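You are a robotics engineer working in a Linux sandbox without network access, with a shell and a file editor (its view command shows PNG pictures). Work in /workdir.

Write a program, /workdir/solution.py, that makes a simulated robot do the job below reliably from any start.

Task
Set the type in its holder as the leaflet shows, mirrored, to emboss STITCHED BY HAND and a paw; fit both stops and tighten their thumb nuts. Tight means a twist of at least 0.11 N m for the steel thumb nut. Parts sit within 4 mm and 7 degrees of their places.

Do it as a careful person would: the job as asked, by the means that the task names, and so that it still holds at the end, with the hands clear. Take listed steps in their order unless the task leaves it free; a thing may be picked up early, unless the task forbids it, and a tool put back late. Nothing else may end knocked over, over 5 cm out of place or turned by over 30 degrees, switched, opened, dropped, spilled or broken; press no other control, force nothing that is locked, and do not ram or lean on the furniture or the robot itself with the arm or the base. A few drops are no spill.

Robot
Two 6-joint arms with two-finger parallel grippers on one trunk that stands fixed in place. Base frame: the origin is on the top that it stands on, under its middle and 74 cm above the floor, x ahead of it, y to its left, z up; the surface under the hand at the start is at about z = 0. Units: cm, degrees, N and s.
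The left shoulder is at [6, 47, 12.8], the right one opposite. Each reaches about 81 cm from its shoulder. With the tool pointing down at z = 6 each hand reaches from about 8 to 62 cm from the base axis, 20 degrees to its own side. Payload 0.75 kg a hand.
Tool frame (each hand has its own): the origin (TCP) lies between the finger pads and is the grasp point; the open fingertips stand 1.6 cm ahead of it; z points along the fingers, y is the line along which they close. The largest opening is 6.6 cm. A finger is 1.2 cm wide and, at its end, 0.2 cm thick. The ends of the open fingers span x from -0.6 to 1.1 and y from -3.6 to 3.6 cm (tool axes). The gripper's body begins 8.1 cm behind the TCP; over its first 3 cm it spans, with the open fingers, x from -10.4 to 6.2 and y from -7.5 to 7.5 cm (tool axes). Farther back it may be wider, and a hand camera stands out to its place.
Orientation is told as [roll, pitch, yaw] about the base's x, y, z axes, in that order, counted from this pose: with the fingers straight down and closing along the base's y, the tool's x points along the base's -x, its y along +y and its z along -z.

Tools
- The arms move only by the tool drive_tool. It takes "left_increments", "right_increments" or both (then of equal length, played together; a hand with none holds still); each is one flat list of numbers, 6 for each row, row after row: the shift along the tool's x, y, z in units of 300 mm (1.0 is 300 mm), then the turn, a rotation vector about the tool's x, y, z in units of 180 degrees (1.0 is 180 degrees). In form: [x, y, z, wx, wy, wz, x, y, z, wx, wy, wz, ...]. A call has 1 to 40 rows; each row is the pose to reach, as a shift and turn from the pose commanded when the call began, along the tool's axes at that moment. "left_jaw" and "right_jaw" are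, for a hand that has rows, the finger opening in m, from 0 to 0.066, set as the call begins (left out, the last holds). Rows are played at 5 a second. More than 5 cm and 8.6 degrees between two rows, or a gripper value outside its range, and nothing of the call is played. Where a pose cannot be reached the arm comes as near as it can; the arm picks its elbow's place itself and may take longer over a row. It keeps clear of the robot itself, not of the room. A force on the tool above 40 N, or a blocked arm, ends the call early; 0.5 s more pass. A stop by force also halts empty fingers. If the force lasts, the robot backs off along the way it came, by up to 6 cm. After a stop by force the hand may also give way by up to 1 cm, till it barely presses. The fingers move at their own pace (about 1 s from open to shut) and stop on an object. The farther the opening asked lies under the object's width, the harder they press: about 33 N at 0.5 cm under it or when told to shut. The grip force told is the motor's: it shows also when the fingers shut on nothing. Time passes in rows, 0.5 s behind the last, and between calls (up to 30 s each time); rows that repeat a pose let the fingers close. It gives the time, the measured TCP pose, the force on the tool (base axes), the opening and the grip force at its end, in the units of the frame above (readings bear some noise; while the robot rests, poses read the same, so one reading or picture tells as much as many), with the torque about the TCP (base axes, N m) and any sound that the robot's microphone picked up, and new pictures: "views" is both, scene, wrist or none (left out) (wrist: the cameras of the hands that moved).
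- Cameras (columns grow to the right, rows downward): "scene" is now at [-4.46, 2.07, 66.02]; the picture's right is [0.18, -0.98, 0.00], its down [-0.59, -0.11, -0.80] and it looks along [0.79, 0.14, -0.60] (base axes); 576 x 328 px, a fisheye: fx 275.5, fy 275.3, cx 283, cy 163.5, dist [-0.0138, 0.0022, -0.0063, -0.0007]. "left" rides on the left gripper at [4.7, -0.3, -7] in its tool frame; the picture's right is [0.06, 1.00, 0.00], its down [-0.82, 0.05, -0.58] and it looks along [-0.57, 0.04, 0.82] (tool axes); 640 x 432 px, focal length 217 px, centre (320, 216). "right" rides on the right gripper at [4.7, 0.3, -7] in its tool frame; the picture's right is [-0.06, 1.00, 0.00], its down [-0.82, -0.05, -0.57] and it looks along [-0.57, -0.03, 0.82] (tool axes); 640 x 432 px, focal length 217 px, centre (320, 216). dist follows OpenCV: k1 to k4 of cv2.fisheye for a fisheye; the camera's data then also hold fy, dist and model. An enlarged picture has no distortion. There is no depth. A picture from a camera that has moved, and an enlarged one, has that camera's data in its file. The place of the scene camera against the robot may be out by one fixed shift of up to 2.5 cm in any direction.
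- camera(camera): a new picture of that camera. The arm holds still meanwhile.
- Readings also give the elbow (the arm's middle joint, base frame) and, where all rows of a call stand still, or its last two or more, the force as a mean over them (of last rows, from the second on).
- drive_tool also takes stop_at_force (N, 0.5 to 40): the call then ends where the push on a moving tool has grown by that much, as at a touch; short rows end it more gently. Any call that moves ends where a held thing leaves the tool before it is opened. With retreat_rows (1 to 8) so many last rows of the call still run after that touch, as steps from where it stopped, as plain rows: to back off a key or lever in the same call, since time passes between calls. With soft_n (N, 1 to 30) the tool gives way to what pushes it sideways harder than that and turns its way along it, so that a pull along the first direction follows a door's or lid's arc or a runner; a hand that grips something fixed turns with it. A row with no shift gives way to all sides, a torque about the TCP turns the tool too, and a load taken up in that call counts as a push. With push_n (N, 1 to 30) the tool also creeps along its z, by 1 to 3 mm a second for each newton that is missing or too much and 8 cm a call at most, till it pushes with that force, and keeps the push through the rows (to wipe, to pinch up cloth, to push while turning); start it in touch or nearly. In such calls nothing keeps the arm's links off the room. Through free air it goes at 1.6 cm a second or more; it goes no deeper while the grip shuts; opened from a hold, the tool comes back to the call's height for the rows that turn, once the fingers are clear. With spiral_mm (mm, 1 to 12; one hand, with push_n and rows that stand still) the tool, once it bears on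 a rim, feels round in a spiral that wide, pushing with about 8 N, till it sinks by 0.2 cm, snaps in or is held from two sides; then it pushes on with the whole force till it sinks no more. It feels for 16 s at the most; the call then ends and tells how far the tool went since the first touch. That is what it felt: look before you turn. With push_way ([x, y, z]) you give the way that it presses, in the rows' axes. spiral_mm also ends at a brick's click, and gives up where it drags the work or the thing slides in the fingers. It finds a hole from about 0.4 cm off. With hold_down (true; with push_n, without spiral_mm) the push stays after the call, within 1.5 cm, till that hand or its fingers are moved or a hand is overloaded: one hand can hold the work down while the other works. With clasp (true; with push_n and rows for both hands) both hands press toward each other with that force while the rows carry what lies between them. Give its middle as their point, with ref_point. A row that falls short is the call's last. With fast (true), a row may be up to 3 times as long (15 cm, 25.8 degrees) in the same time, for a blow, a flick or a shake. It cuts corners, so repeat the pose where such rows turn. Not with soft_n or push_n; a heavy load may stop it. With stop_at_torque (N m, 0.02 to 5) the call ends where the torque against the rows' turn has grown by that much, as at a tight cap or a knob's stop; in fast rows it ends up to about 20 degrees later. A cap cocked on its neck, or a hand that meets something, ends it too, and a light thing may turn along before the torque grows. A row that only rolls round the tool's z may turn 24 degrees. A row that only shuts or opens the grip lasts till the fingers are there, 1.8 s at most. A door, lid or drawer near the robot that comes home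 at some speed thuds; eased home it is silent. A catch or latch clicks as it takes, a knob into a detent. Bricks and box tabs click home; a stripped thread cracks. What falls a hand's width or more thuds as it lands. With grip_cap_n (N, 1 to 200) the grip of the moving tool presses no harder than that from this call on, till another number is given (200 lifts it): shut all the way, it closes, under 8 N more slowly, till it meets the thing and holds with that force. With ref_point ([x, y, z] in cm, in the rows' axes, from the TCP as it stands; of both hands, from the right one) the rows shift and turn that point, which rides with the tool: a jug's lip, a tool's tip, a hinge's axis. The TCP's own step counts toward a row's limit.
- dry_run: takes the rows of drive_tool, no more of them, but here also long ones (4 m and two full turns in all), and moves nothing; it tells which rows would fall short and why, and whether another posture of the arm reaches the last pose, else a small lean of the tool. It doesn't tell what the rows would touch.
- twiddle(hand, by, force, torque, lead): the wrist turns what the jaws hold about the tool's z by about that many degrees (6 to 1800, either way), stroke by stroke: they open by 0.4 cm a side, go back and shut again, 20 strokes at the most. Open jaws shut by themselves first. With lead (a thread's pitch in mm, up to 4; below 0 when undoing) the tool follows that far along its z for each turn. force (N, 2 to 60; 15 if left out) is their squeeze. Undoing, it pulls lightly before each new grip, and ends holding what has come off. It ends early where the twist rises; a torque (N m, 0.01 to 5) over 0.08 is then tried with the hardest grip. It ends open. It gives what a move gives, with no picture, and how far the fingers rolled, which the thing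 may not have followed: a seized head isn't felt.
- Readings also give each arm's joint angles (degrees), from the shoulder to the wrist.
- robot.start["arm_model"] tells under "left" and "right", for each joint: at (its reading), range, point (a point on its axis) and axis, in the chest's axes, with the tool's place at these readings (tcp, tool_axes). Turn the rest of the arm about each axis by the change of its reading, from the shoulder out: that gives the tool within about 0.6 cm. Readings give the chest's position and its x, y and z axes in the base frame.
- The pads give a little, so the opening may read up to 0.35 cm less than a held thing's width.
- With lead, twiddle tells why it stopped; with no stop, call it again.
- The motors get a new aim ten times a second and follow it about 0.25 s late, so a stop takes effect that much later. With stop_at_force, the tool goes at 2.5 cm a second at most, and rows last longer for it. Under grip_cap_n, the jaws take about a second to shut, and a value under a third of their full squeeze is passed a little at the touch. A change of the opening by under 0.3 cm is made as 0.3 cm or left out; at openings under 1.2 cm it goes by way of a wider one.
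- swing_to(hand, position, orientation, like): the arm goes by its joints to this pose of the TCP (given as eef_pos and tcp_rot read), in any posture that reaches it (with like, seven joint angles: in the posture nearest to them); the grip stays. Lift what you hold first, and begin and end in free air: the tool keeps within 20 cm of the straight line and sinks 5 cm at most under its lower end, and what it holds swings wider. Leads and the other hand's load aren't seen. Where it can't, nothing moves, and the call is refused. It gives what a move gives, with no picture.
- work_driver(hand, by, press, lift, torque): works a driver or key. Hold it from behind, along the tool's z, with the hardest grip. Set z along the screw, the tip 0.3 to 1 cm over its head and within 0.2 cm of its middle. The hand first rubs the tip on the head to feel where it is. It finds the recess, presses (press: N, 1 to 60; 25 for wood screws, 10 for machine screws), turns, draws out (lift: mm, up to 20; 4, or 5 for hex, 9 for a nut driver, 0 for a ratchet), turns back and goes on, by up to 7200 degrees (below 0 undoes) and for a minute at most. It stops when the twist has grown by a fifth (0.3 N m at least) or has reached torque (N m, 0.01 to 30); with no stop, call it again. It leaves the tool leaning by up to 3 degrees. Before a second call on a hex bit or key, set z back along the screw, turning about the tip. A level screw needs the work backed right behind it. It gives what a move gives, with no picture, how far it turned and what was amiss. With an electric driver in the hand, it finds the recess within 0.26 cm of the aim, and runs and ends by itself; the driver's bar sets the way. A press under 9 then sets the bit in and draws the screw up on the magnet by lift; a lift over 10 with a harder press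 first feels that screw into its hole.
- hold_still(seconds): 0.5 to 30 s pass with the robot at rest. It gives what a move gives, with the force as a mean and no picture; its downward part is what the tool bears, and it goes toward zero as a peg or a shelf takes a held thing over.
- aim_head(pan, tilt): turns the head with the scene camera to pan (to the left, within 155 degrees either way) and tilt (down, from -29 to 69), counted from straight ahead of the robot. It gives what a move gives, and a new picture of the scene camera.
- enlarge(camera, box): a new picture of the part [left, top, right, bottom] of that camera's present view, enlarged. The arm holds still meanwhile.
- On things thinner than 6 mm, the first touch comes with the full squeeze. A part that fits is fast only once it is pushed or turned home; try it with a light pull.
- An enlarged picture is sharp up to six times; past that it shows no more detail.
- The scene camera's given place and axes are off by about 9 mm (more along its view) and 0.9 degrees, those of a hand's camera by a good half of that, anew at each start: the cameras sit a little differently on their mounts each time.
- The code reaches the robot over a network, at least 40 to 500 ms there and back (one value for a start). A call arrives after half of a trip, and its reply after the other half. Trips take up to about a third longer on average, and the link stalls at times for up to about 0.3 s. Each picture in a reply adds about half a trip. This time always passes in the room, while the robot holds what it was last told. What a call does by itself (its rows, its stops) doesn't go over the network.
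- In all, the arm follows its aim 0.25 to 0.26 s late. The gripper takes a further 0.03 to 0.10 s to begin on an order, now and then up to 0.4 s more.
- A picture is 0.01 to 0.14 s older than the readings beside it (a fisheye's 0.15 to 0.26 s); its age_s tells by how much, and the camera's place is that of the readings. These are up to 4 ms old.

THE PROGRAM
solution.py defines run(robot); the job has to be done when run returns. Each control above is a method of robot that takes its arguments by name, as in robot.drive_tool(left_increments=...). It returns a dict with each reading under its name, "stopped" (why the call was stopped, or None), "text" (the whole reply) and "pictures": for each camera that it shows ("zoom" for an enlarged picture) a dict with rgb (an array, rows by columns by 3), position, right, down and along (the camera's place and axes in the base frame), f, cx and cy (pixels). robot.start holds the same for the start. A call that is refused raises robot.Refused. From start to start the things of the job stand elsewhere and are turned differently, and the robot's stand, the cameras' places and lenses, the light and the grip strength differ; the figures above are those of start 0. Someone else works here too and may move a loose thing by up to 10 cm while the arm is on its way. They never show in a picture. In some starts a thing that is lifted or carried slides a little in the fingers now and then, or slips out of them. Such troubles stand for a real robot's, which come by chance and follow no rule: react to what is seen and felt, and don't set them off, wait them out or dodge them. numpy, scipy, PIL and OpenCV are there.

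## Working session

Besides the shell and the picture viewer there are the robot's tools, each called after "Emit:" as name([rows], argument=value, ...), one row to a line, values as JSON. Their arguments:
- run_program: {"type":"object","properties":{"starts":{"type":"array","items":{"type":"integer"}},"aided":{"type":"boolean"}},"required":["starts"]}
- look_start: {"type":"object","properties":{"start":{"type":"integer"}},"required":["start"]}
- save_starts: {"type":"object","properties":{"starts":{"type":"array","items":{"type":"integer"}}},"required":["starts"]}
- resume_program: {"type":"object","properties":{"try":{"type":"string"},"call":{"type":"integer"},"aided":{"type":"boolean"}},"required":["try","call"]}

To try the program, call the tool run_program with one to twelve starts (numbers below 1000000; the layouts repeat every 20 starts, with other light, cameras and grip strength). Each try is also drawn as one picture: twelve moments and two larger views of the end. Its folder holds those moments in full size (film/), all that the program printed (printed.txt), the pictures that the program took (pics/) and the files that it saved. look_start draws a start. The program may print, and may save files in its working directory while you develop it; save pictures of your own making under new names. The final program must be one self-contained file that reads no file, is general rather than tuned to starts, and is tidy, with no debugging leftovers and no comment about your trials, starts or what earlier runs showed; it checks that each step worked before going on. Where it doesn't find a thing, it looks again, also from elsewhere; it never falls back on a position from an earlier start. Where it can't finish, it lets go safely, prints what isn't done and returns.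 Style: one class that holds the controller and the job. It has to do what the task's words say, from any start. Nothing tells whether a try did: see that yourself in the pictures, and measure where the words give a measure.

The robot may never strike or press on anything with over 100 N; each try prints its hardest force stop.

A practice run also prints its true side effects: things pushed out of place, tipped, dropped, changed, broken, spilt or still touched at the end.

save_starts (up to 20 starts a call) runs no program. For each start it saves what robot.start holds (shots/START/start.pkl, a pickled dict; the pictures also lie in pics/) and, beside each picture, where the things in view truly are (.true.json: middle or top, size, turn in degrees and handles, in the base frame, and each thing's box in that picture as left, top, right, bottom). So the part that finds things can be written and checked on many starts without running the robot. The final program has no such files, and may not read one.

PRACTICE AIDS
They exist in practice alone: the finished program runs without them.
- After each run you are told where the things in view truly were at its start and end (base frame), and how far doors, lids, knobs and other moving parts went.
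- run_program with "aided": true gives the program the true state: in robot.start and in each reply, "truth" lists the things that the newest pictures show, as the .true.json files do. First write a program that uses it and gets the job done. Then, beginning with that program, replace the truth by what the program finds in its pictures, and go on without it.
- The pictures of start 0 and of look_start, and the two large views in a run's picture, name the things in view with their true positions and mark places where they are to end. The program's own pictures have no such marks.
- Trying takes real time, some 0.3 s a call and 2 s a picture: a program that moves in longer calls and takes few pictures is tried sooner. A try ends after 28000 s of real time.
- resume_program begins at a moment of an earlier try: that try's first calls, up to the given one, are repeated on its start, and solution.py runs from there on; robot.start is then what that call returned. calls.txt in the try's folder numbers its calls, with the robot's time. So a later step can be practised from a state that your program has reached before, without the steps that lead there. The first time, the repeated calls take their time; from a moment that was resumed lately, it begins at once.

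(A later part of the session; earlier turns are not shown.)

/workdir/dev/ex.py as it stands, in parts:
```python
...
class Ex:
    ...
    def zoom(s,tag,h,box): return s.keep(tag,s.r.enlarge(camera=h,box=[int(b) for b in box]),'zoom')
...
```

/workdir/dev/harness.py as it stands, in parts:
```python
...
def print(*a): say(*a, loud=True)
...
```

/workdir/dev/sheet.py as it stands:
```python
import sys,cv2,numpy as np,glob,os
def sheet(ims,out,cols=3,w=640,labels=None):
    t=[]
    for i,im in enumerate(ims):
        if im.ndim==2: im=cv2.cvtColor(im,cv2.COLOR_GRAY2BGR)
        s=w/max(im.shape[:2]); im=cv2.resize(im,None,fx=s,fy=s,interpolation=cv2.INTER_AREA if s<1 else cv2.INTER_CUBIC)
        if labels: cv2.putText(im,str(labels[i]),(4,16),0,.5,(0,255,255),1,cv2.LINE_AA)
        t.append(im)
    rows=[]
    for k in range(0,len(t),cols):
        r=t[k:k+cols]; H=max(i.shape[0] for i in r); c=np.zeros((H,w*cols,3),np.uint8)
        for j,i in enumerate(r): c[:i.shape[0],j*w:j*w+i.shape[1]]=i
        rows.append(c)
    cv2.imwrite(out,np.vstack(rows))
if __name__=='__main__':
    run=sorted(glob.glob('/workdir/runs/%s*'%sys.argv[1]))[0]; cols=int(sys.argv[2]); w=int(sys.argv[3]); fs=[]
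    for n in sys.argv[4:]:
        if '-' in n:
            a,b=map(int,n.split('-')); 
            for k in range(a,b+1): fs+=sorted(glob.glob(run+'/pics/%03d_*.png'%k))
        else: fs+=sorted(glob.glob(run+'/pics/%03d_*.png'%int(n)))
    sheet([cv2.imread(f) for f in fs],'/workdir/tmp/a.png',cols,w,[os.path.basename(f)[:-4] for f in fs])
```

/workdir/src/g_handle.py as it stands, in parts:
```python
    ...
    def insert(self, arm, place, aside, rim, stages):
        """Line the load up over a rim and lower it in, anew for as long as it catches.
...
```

View /workdir/tmp/a.png

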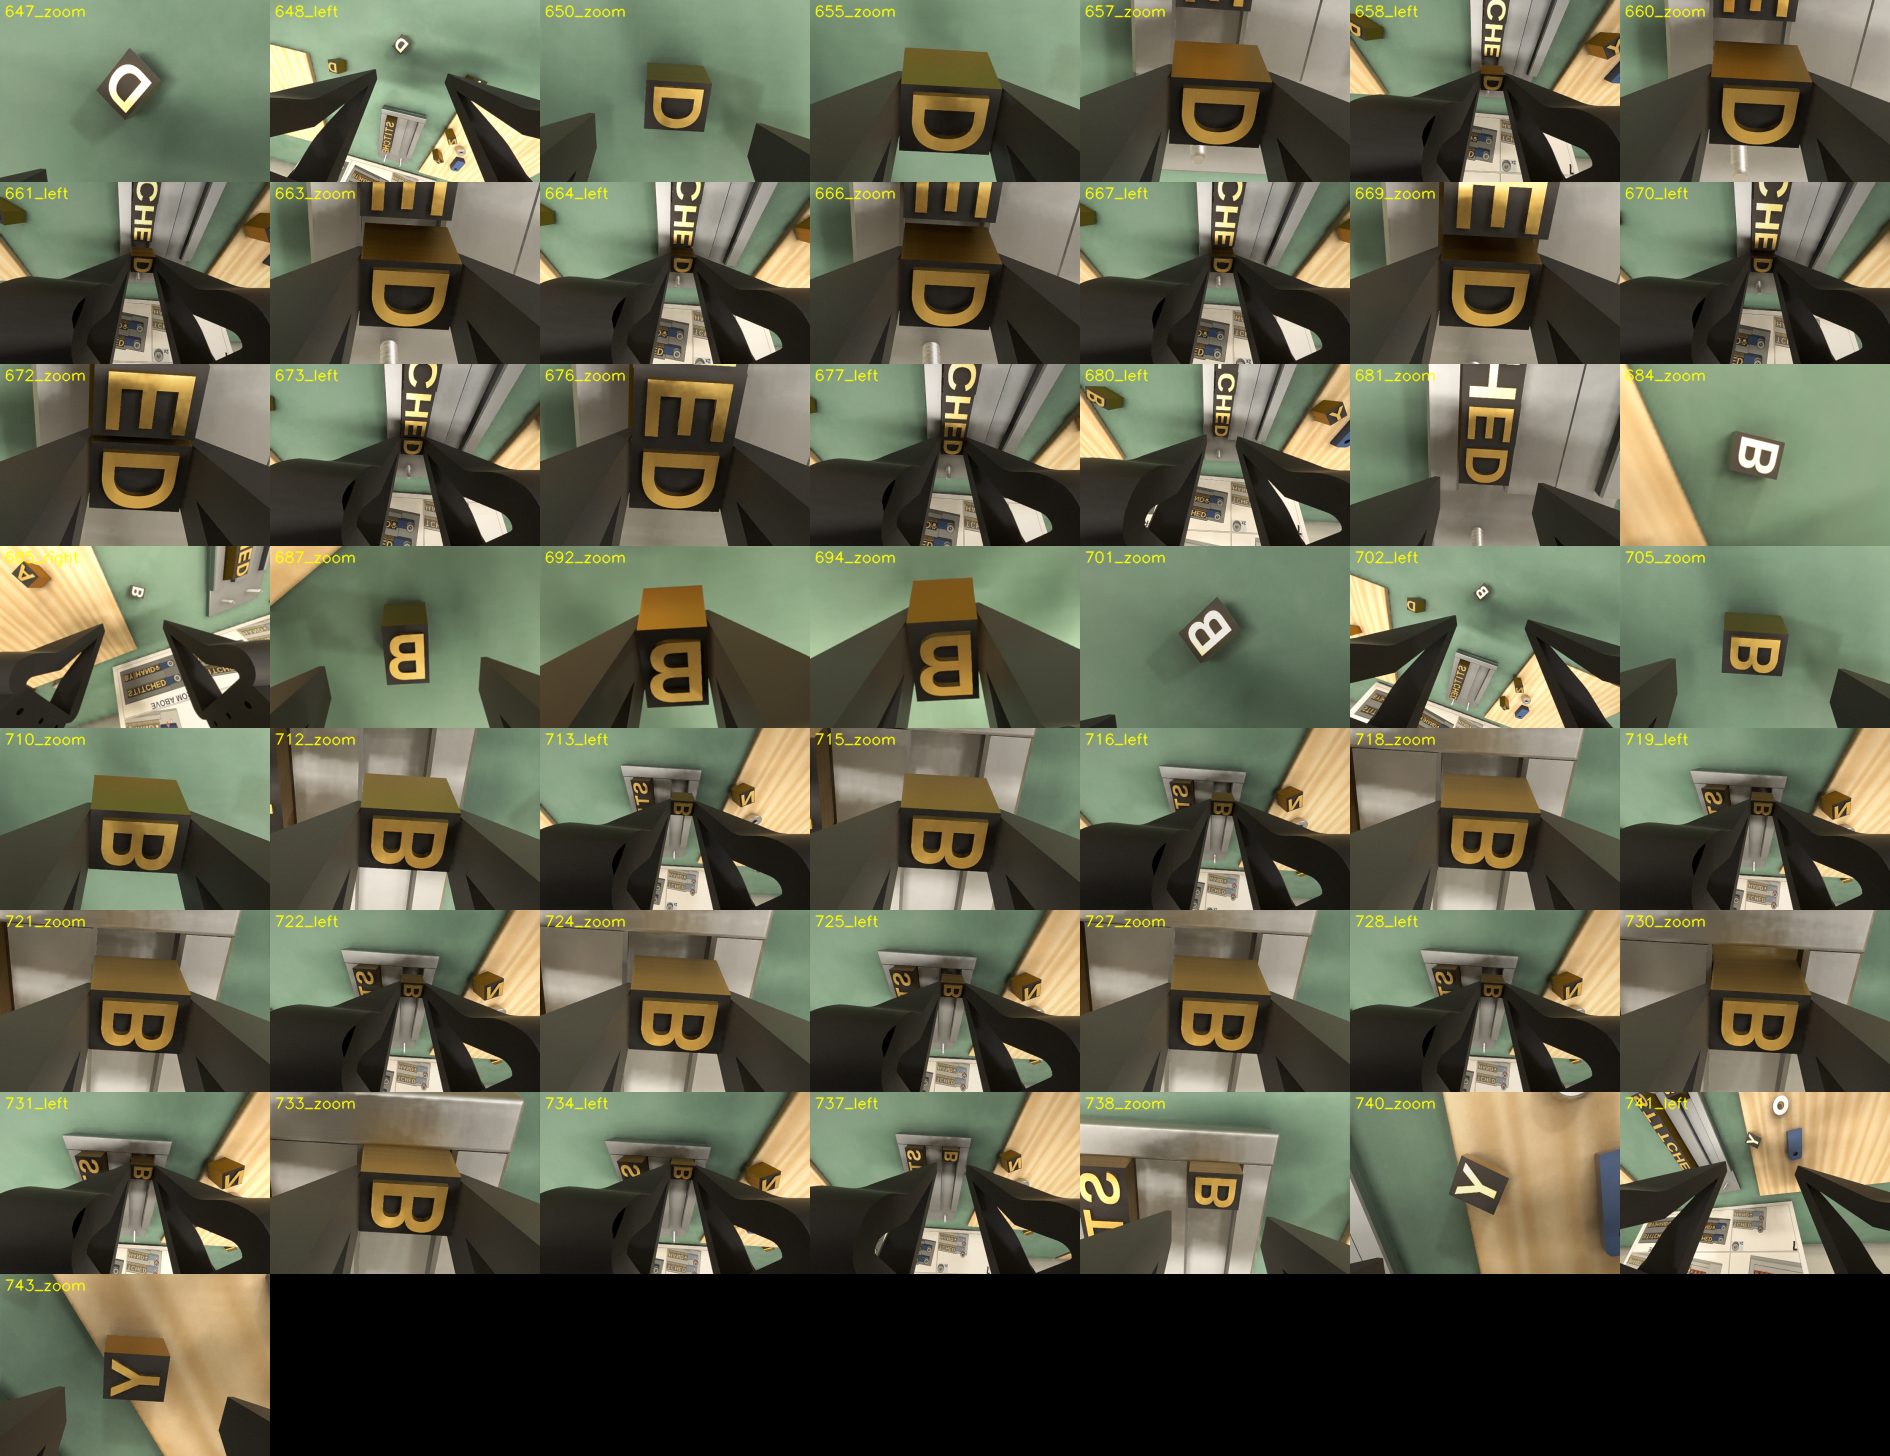

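```bash
cd /workdir && python - <<'E'
import glob,json,numpy as np
fs=sorted(glob.glob('runs/026_start1001/pics/*_zoom.json'),key=lambda f:int(f.split('/')[-1].split('_')[0]))
j=json.load(open(fs[0])); print(j)
for f in fs:
    n=int(f.split('/')[-1].split('_')[0]); j=json.load(open(f))
    p=np.array(j['position'])
    if n>745 and p[0]<20: print(n,p.round(1),end=' | ')
print(fs[-1])
E
```

```text
{'position': [7.39, 19.94, 20.13], 'right': [-0.0572, 0.9984, 0.0008], 'down': [0.8157, 0.0464, 0.5767], 'along': [0.5757, 0.0336, -0.817], 'f': 433.3, 'cx': 320.0, 'cy': 216.0, 'age_s': 0.029}
933 [10.4  6.1 11.2] | 940 [12.5  7.3 16.4] | 943 [15.1  7.6 13.3] | 948 [15.6  7.6 14.8] | 981 [10.4  6.4 11.3] | 988 [12.3  7.1 16.3] | 991 [15.6  7.7 13.5] | 997 [15.6  7.6 14.9] | 1052 [19.6 -8.  15.6] | 1056 [19.1 -1.3 12.7] | 1063 [19.1 -1.8 14.6] | 1085 [14.3 19.1 16.9] | 1088 [11.5 16.3 13. ] | 1094 [11.6 16.2 14.2] | 1219 [16.9 -5.2 11.5] | 1225 [19.4 -7.6 14.8] | 1229 [19.  -9.9 11.9] | 1234 [ 19.2 -10.1  14.8] | 1655 [ 9.1 10.5 12.2] | 1681 [12.9  9.5 29.6] | 1682 [12.9  9.6 29.6] | 1683 [12.9  9.6 29.6] | 1685 [14.2 26.6 30. ] | 1708 [13.2 -9.2 30. ] | 1710 [ 14.6 -26.6  29.8] | 1761 [15.8 -6.  11. ] | 1767 [19.7 -8.  15.1] | 1768 [19.7 -8.  15.1] | runs/026_start1001/pics/2046_zoom.json
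```

```bash
cd /workdir && python dev/sheet.py 026_start1001 7 270 1625-1715 && python -c "
import cv2; print(cv2.imread('tmp/a.png').shape)"
```

```text
(1456, 1890, 3)
```

View /workdir/tmp/a.png

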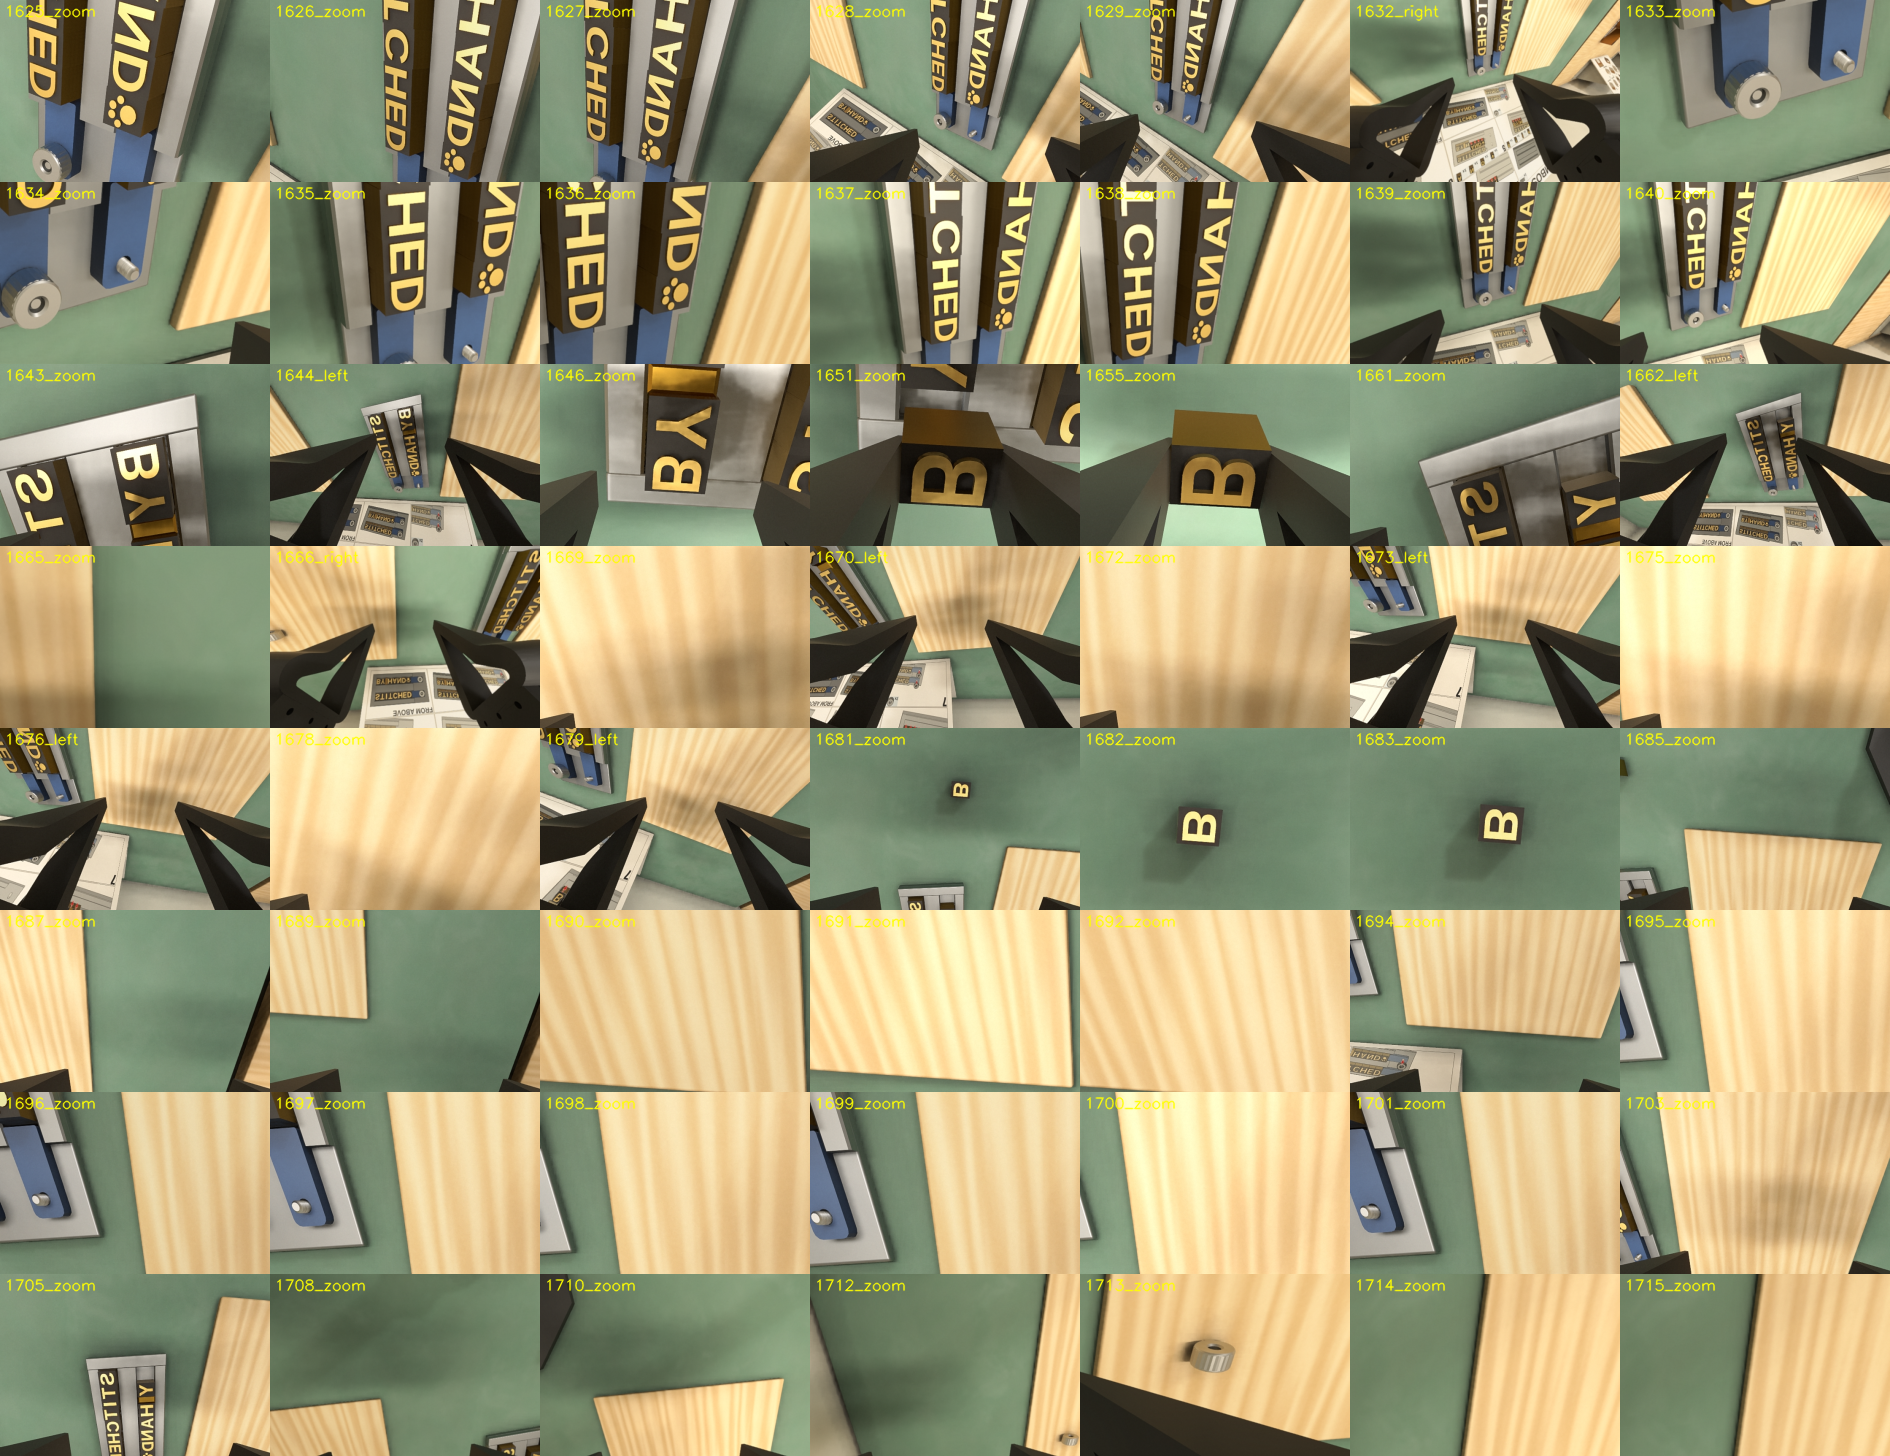

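```bash
cd /workdir && python - <<'E'
import glob,json,numpy as np
fs=sorted(glob.glob('runs/026_start1001/pics/*.json'),key=lambda f:int(f.split('/')[-1].split('_')[0]))
for f in fs:
    n=int(f.split('/')[-1].split('_')[0]); j=json.load(open(f))
    p=np.array(j['position'])
    if 1400<n<1645: print(f.split('/')[-1][:6],p.round().astype(int),int(j['f']),end=' | ')
E
grep -n "swing" runs/026_start1001/calls.txt
```

```text
1416_l [44  3 14] 216 | 1417_z [44  3 14] 641 | 1444_l [44  3 13] 216 | 1445_z [44  3 13] 645 | 1471_l [44  3 13] 216 | 1472_z [44  3 13] 627 | 1497_l [44  3 13] 216 | 1498_z [44  3 13] 645 | 1515_z [ 46 -32  16] 761 | 1516_r [ 46 -32  16] 216 | 1519_z [ 53 -31  12] 883 | 1524_z [ 52 -31  14] 1050 | 1527_z [ 35 -30  13] 1063 | 1533_z [ 38 -31  17] 766 | 1534_z [ 38 -31  17] 891 | 1535_r [ 38 -31  17] 216 | 1536_z [ 38 -31  17] 779 | 1538_z [ 38 -31  28] 298 | 1539_z [ 38 -31  28] 1296 | 1541_z [ 38 -31  16] 766 | 1542_r [ 38 -31  16] 216 | 1543_z [ 38 -31  16] 767 | 1546_z [ 32 -14  16] 761 | 1547_r [ 32 -14  16] 216 | 1550_z [24  6 17] 753 | 1551_l [24  6 17] 216 | 1553_z [24 11 17] 767 | 1554_l [24 11 17] 216 | 1556_z [25 12 17] 761 | 1557_z [25 12 17] 888 | 1558_l [25 12 17] 216 | 1563_l [24  5 27] 216 | 1564_z [24  4 27] 349 | 1566_z [27 14 28] 297 | 1568_l [26  8 17] 216 | 1569_z [26  8 17] 733 | 1570_l [26  8 17] 216 | 1571_z [26  8 17] 800 | 1572_l [26  8 17] 216 | 1573_z [26  8 17] 850 | 1574_l [26  8 17] 216 | 1575_z [26  8 17] 900 | 1577_l [30  9 17] 216 | 1578_z [30  9 17] 742 | 1579_l [30  9 17] 216 | 1580_z [30  9 17] 813 | 1581_l [30  9 17] 216 | 1582_z [30  9 17] 883 | 1583_l [30  9 17] 216 | 1584_z [30  9 17] 936 | 1585_l [30  9 17] 216 | 1586_z [30  9 17] 468 | 1587_l [30  9 17] 216 | 1588_z [30  9 17] 541 | 1589_l [30  9 17] 216 |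 1590_z [30  9 17] 619 | 1591_l [30  9 17] 216 | 1592_z [30  9 17] 659 | 1593_l [30  9 17] 216 | 1594_z [30  9 17] 741 | 1595_l [30  9 17] 216 | 1596_z [30  9 17] 810 | 1597_l [30  9 17] 216 | 1598_z [30  9 17] 877 | 1600_l [35 13 18] 216 | 1601_z [35 13 17] 737 | 1603_l [38  9 17] 216 | 1604_z [39  9 17] 577 | 1605_l [39  9 17] 216 | 1606_z [39  9 17] 480 | 1607_l [39  9 17] 216 | 1608_z [39  9 17] 773 | 1610_l [35 11 18] 216 | 1611_z [35 11 18] 963 | 1612_z [35 11 18] 969 | 1613_z [35 11 18] 718 | 1614_z [35 11 19] 725 | 1615_z [35 11 19] 486 | 1616_z [35 11 19] 486 | 1617_z [35 11 19] 287 | 1618_z [35 11 19] 284 | 1621_l [28 19 18] 216 | 1622_z [28 19 18] 1238 | 1623_z [28 19 18] 1200 | 1624_z [28 19 18] 943 | 1625_z [28 19 18] 900 | 1626_z [28 19 18] 663 | 1627_z [28 19 18] 621 | 1628_z [28 19 18] 403 | 1629_z [28 19 18] 357 | 1632_r [32 -2 18] 216 | 1633_z [32 -2 18] 1227 | 1634_z [32 -2 18] 1296 | 1635_z [32 -2 18] 917 | 1636_z [32 -1 18] 975 | 1637_z [32 -1 18] 628 | 1638_z [32 -1 18] 688 | 1639_z [32 -1 18] 357 | 1640_z [32 -1 18] 419 | 1643_z [25 12 17] 767 | 1644_l [25 12 17] 216 | 1:1 1.8 s swing_to
2:2 3.5 s swing_to
167:167 174.2 s swing_to
361:361 449.2 s swing_to
831:831 945.1 s swing_to
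1497:1497 1604.2 s swing_to
1929:1929 2057.6 s swing_to
```

```bash
cd /workdir && python dev/sheet.py 026_start1001 5 380 1515-1569 1585-1588 && python -c "
import cv2; print(cv2.imread('tmp/a.png').shape)"
```

```text
(1792, 1900, 3)
```

View /workdir/tmp/a.png

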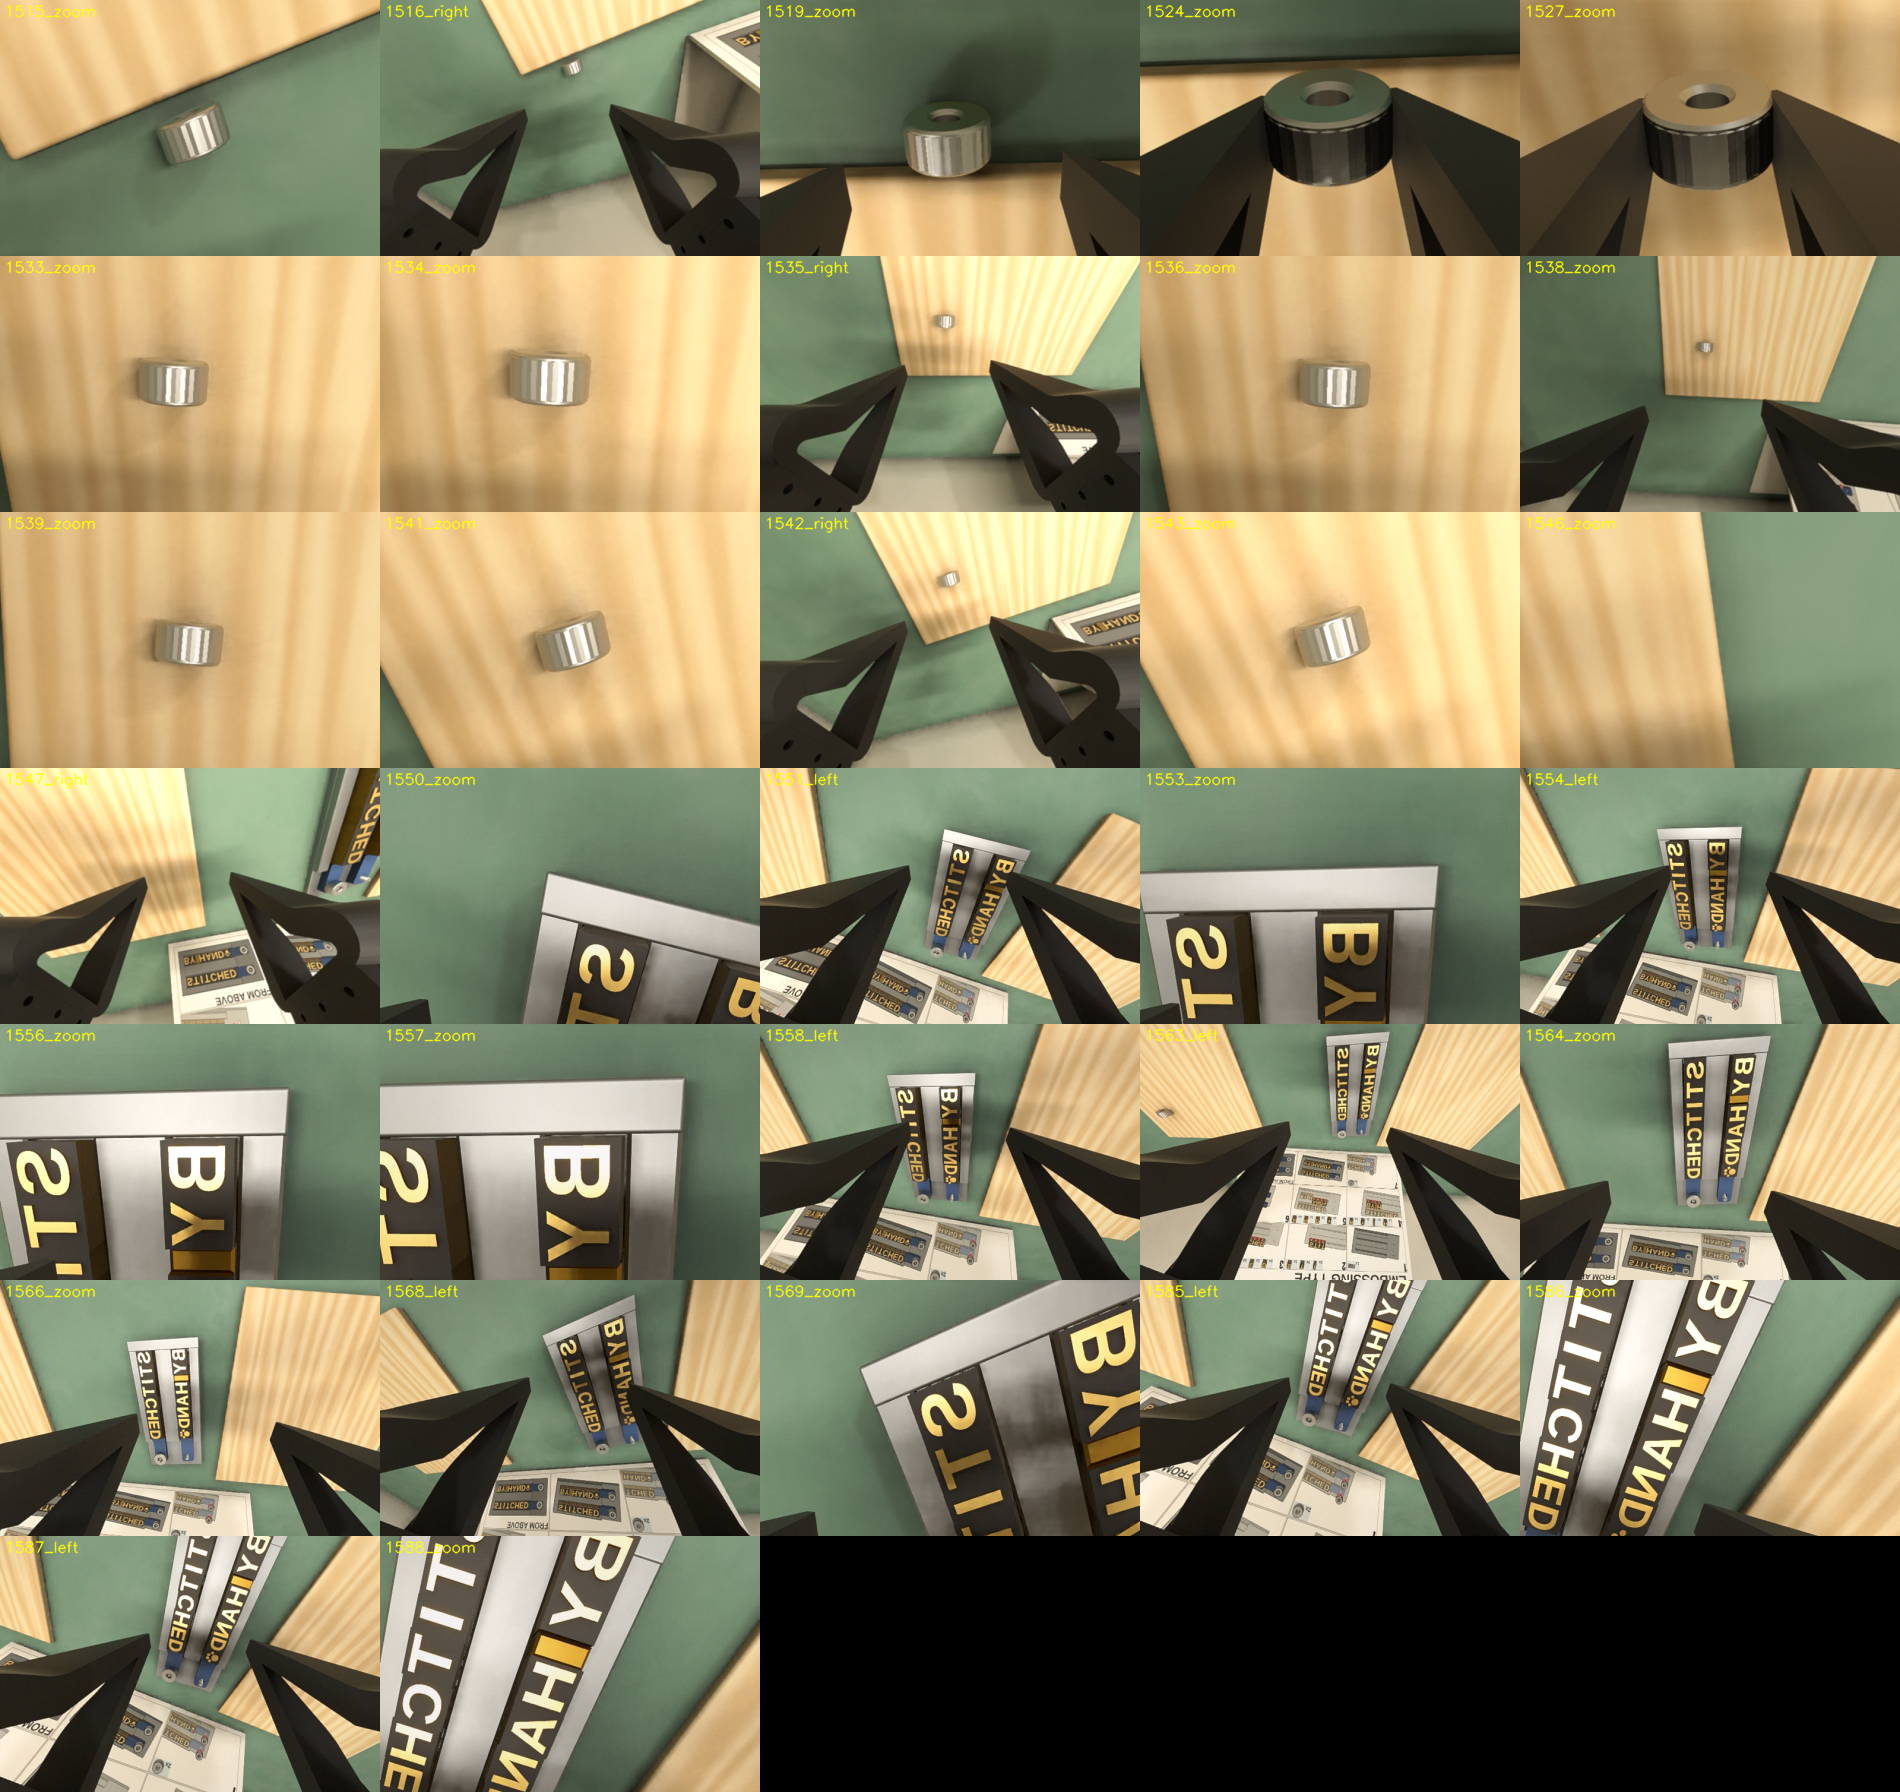

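```bash
cd /workdir && python dev/sheet.py 026_start1001 5 380 2015-2032 && python -c "
import cv2; print(cv2.imread('tmp/a.png').shape)"
```

```text
(1024, 1900, 3)
```

View /workdir/tmp/a.png

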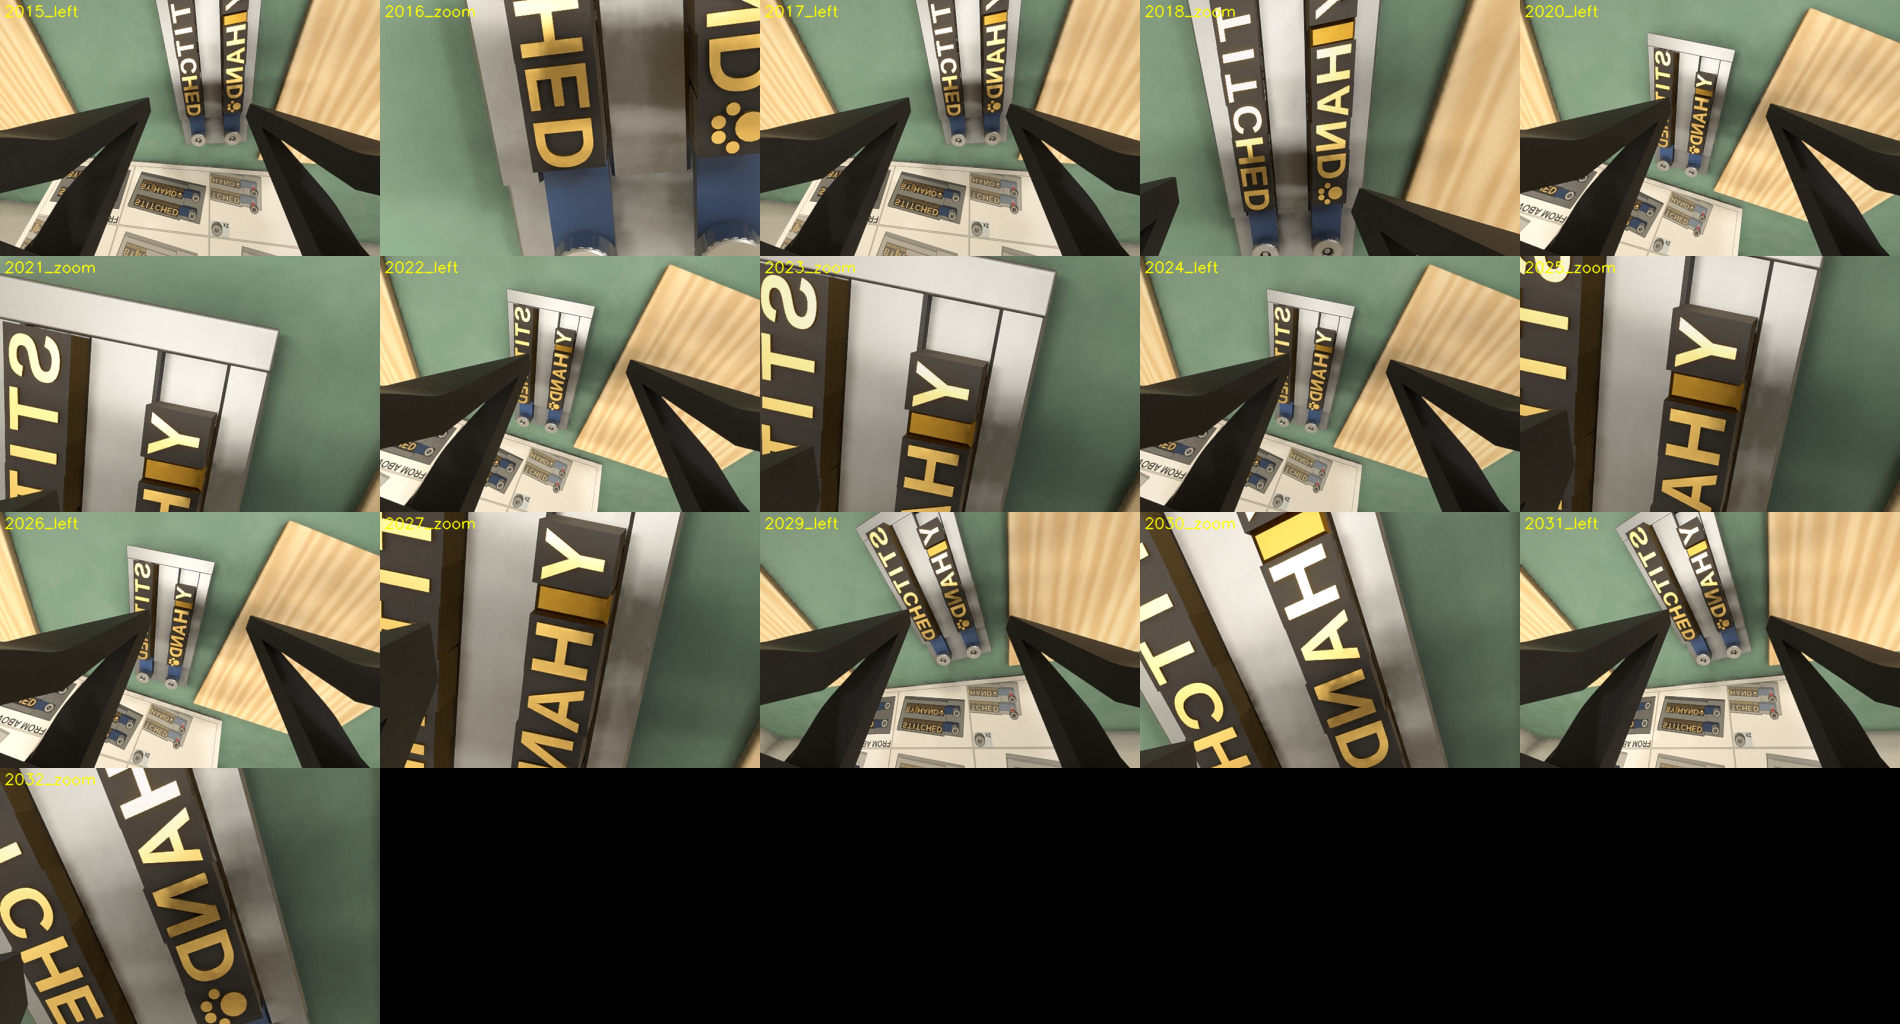

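```bash
cd /workdir && cat > dev/ends.py <<'E'
"""ends.py PREFIX: for each run the whole holder and both nuts from the final review"""
import sys,glob,os,json,cv2,numpy as np
sys.path.insert(0,'/workdir/dev')
from sheet import sheet
ims=[];lab=[]
for d in sorted(glob.glob('/workdir/runs/%s*'%sys.argv[1])):
    fs=sorted(glob.glob(d+'/pics/*.png'),key=lambda f:int(os.path.basename(f).split('_')[0]))
    full=[f for f in fs if 'zoom' not in f][-20:]; zoom=[f for f in fs if 'zoom' in f]
    def gold(f):
        im=cv2.imread(f).astype(int); g=(im[...,2]>120)&(im[...,2]-im[...,0]>70)&(cv2.erode(im.max(2).astype(np.uint8),np.ones((7,7)))<90)
        return g
    best=max(full,key=lambda f:gold(f)[:300].sum()); g=gold(best); g[300:]=0; y,x=np.nonzero(g); cx=int(np.clip(np.median(x),150,490)); cy=int(np.clip(np.median(y)+15,130,300))
    ims+=[cv2.imread(best)[cy-130:cy+130,cx-150:cx+150],cv2.imread(zoom[-1])[26:406,100:540]]; lab+=[d.split('t')[-1]]*2
sheet(ims,'/workdir/tmp/a.png',6,320,lab)
E
python dev/ends.py 026_
```

```text
(no output)
```

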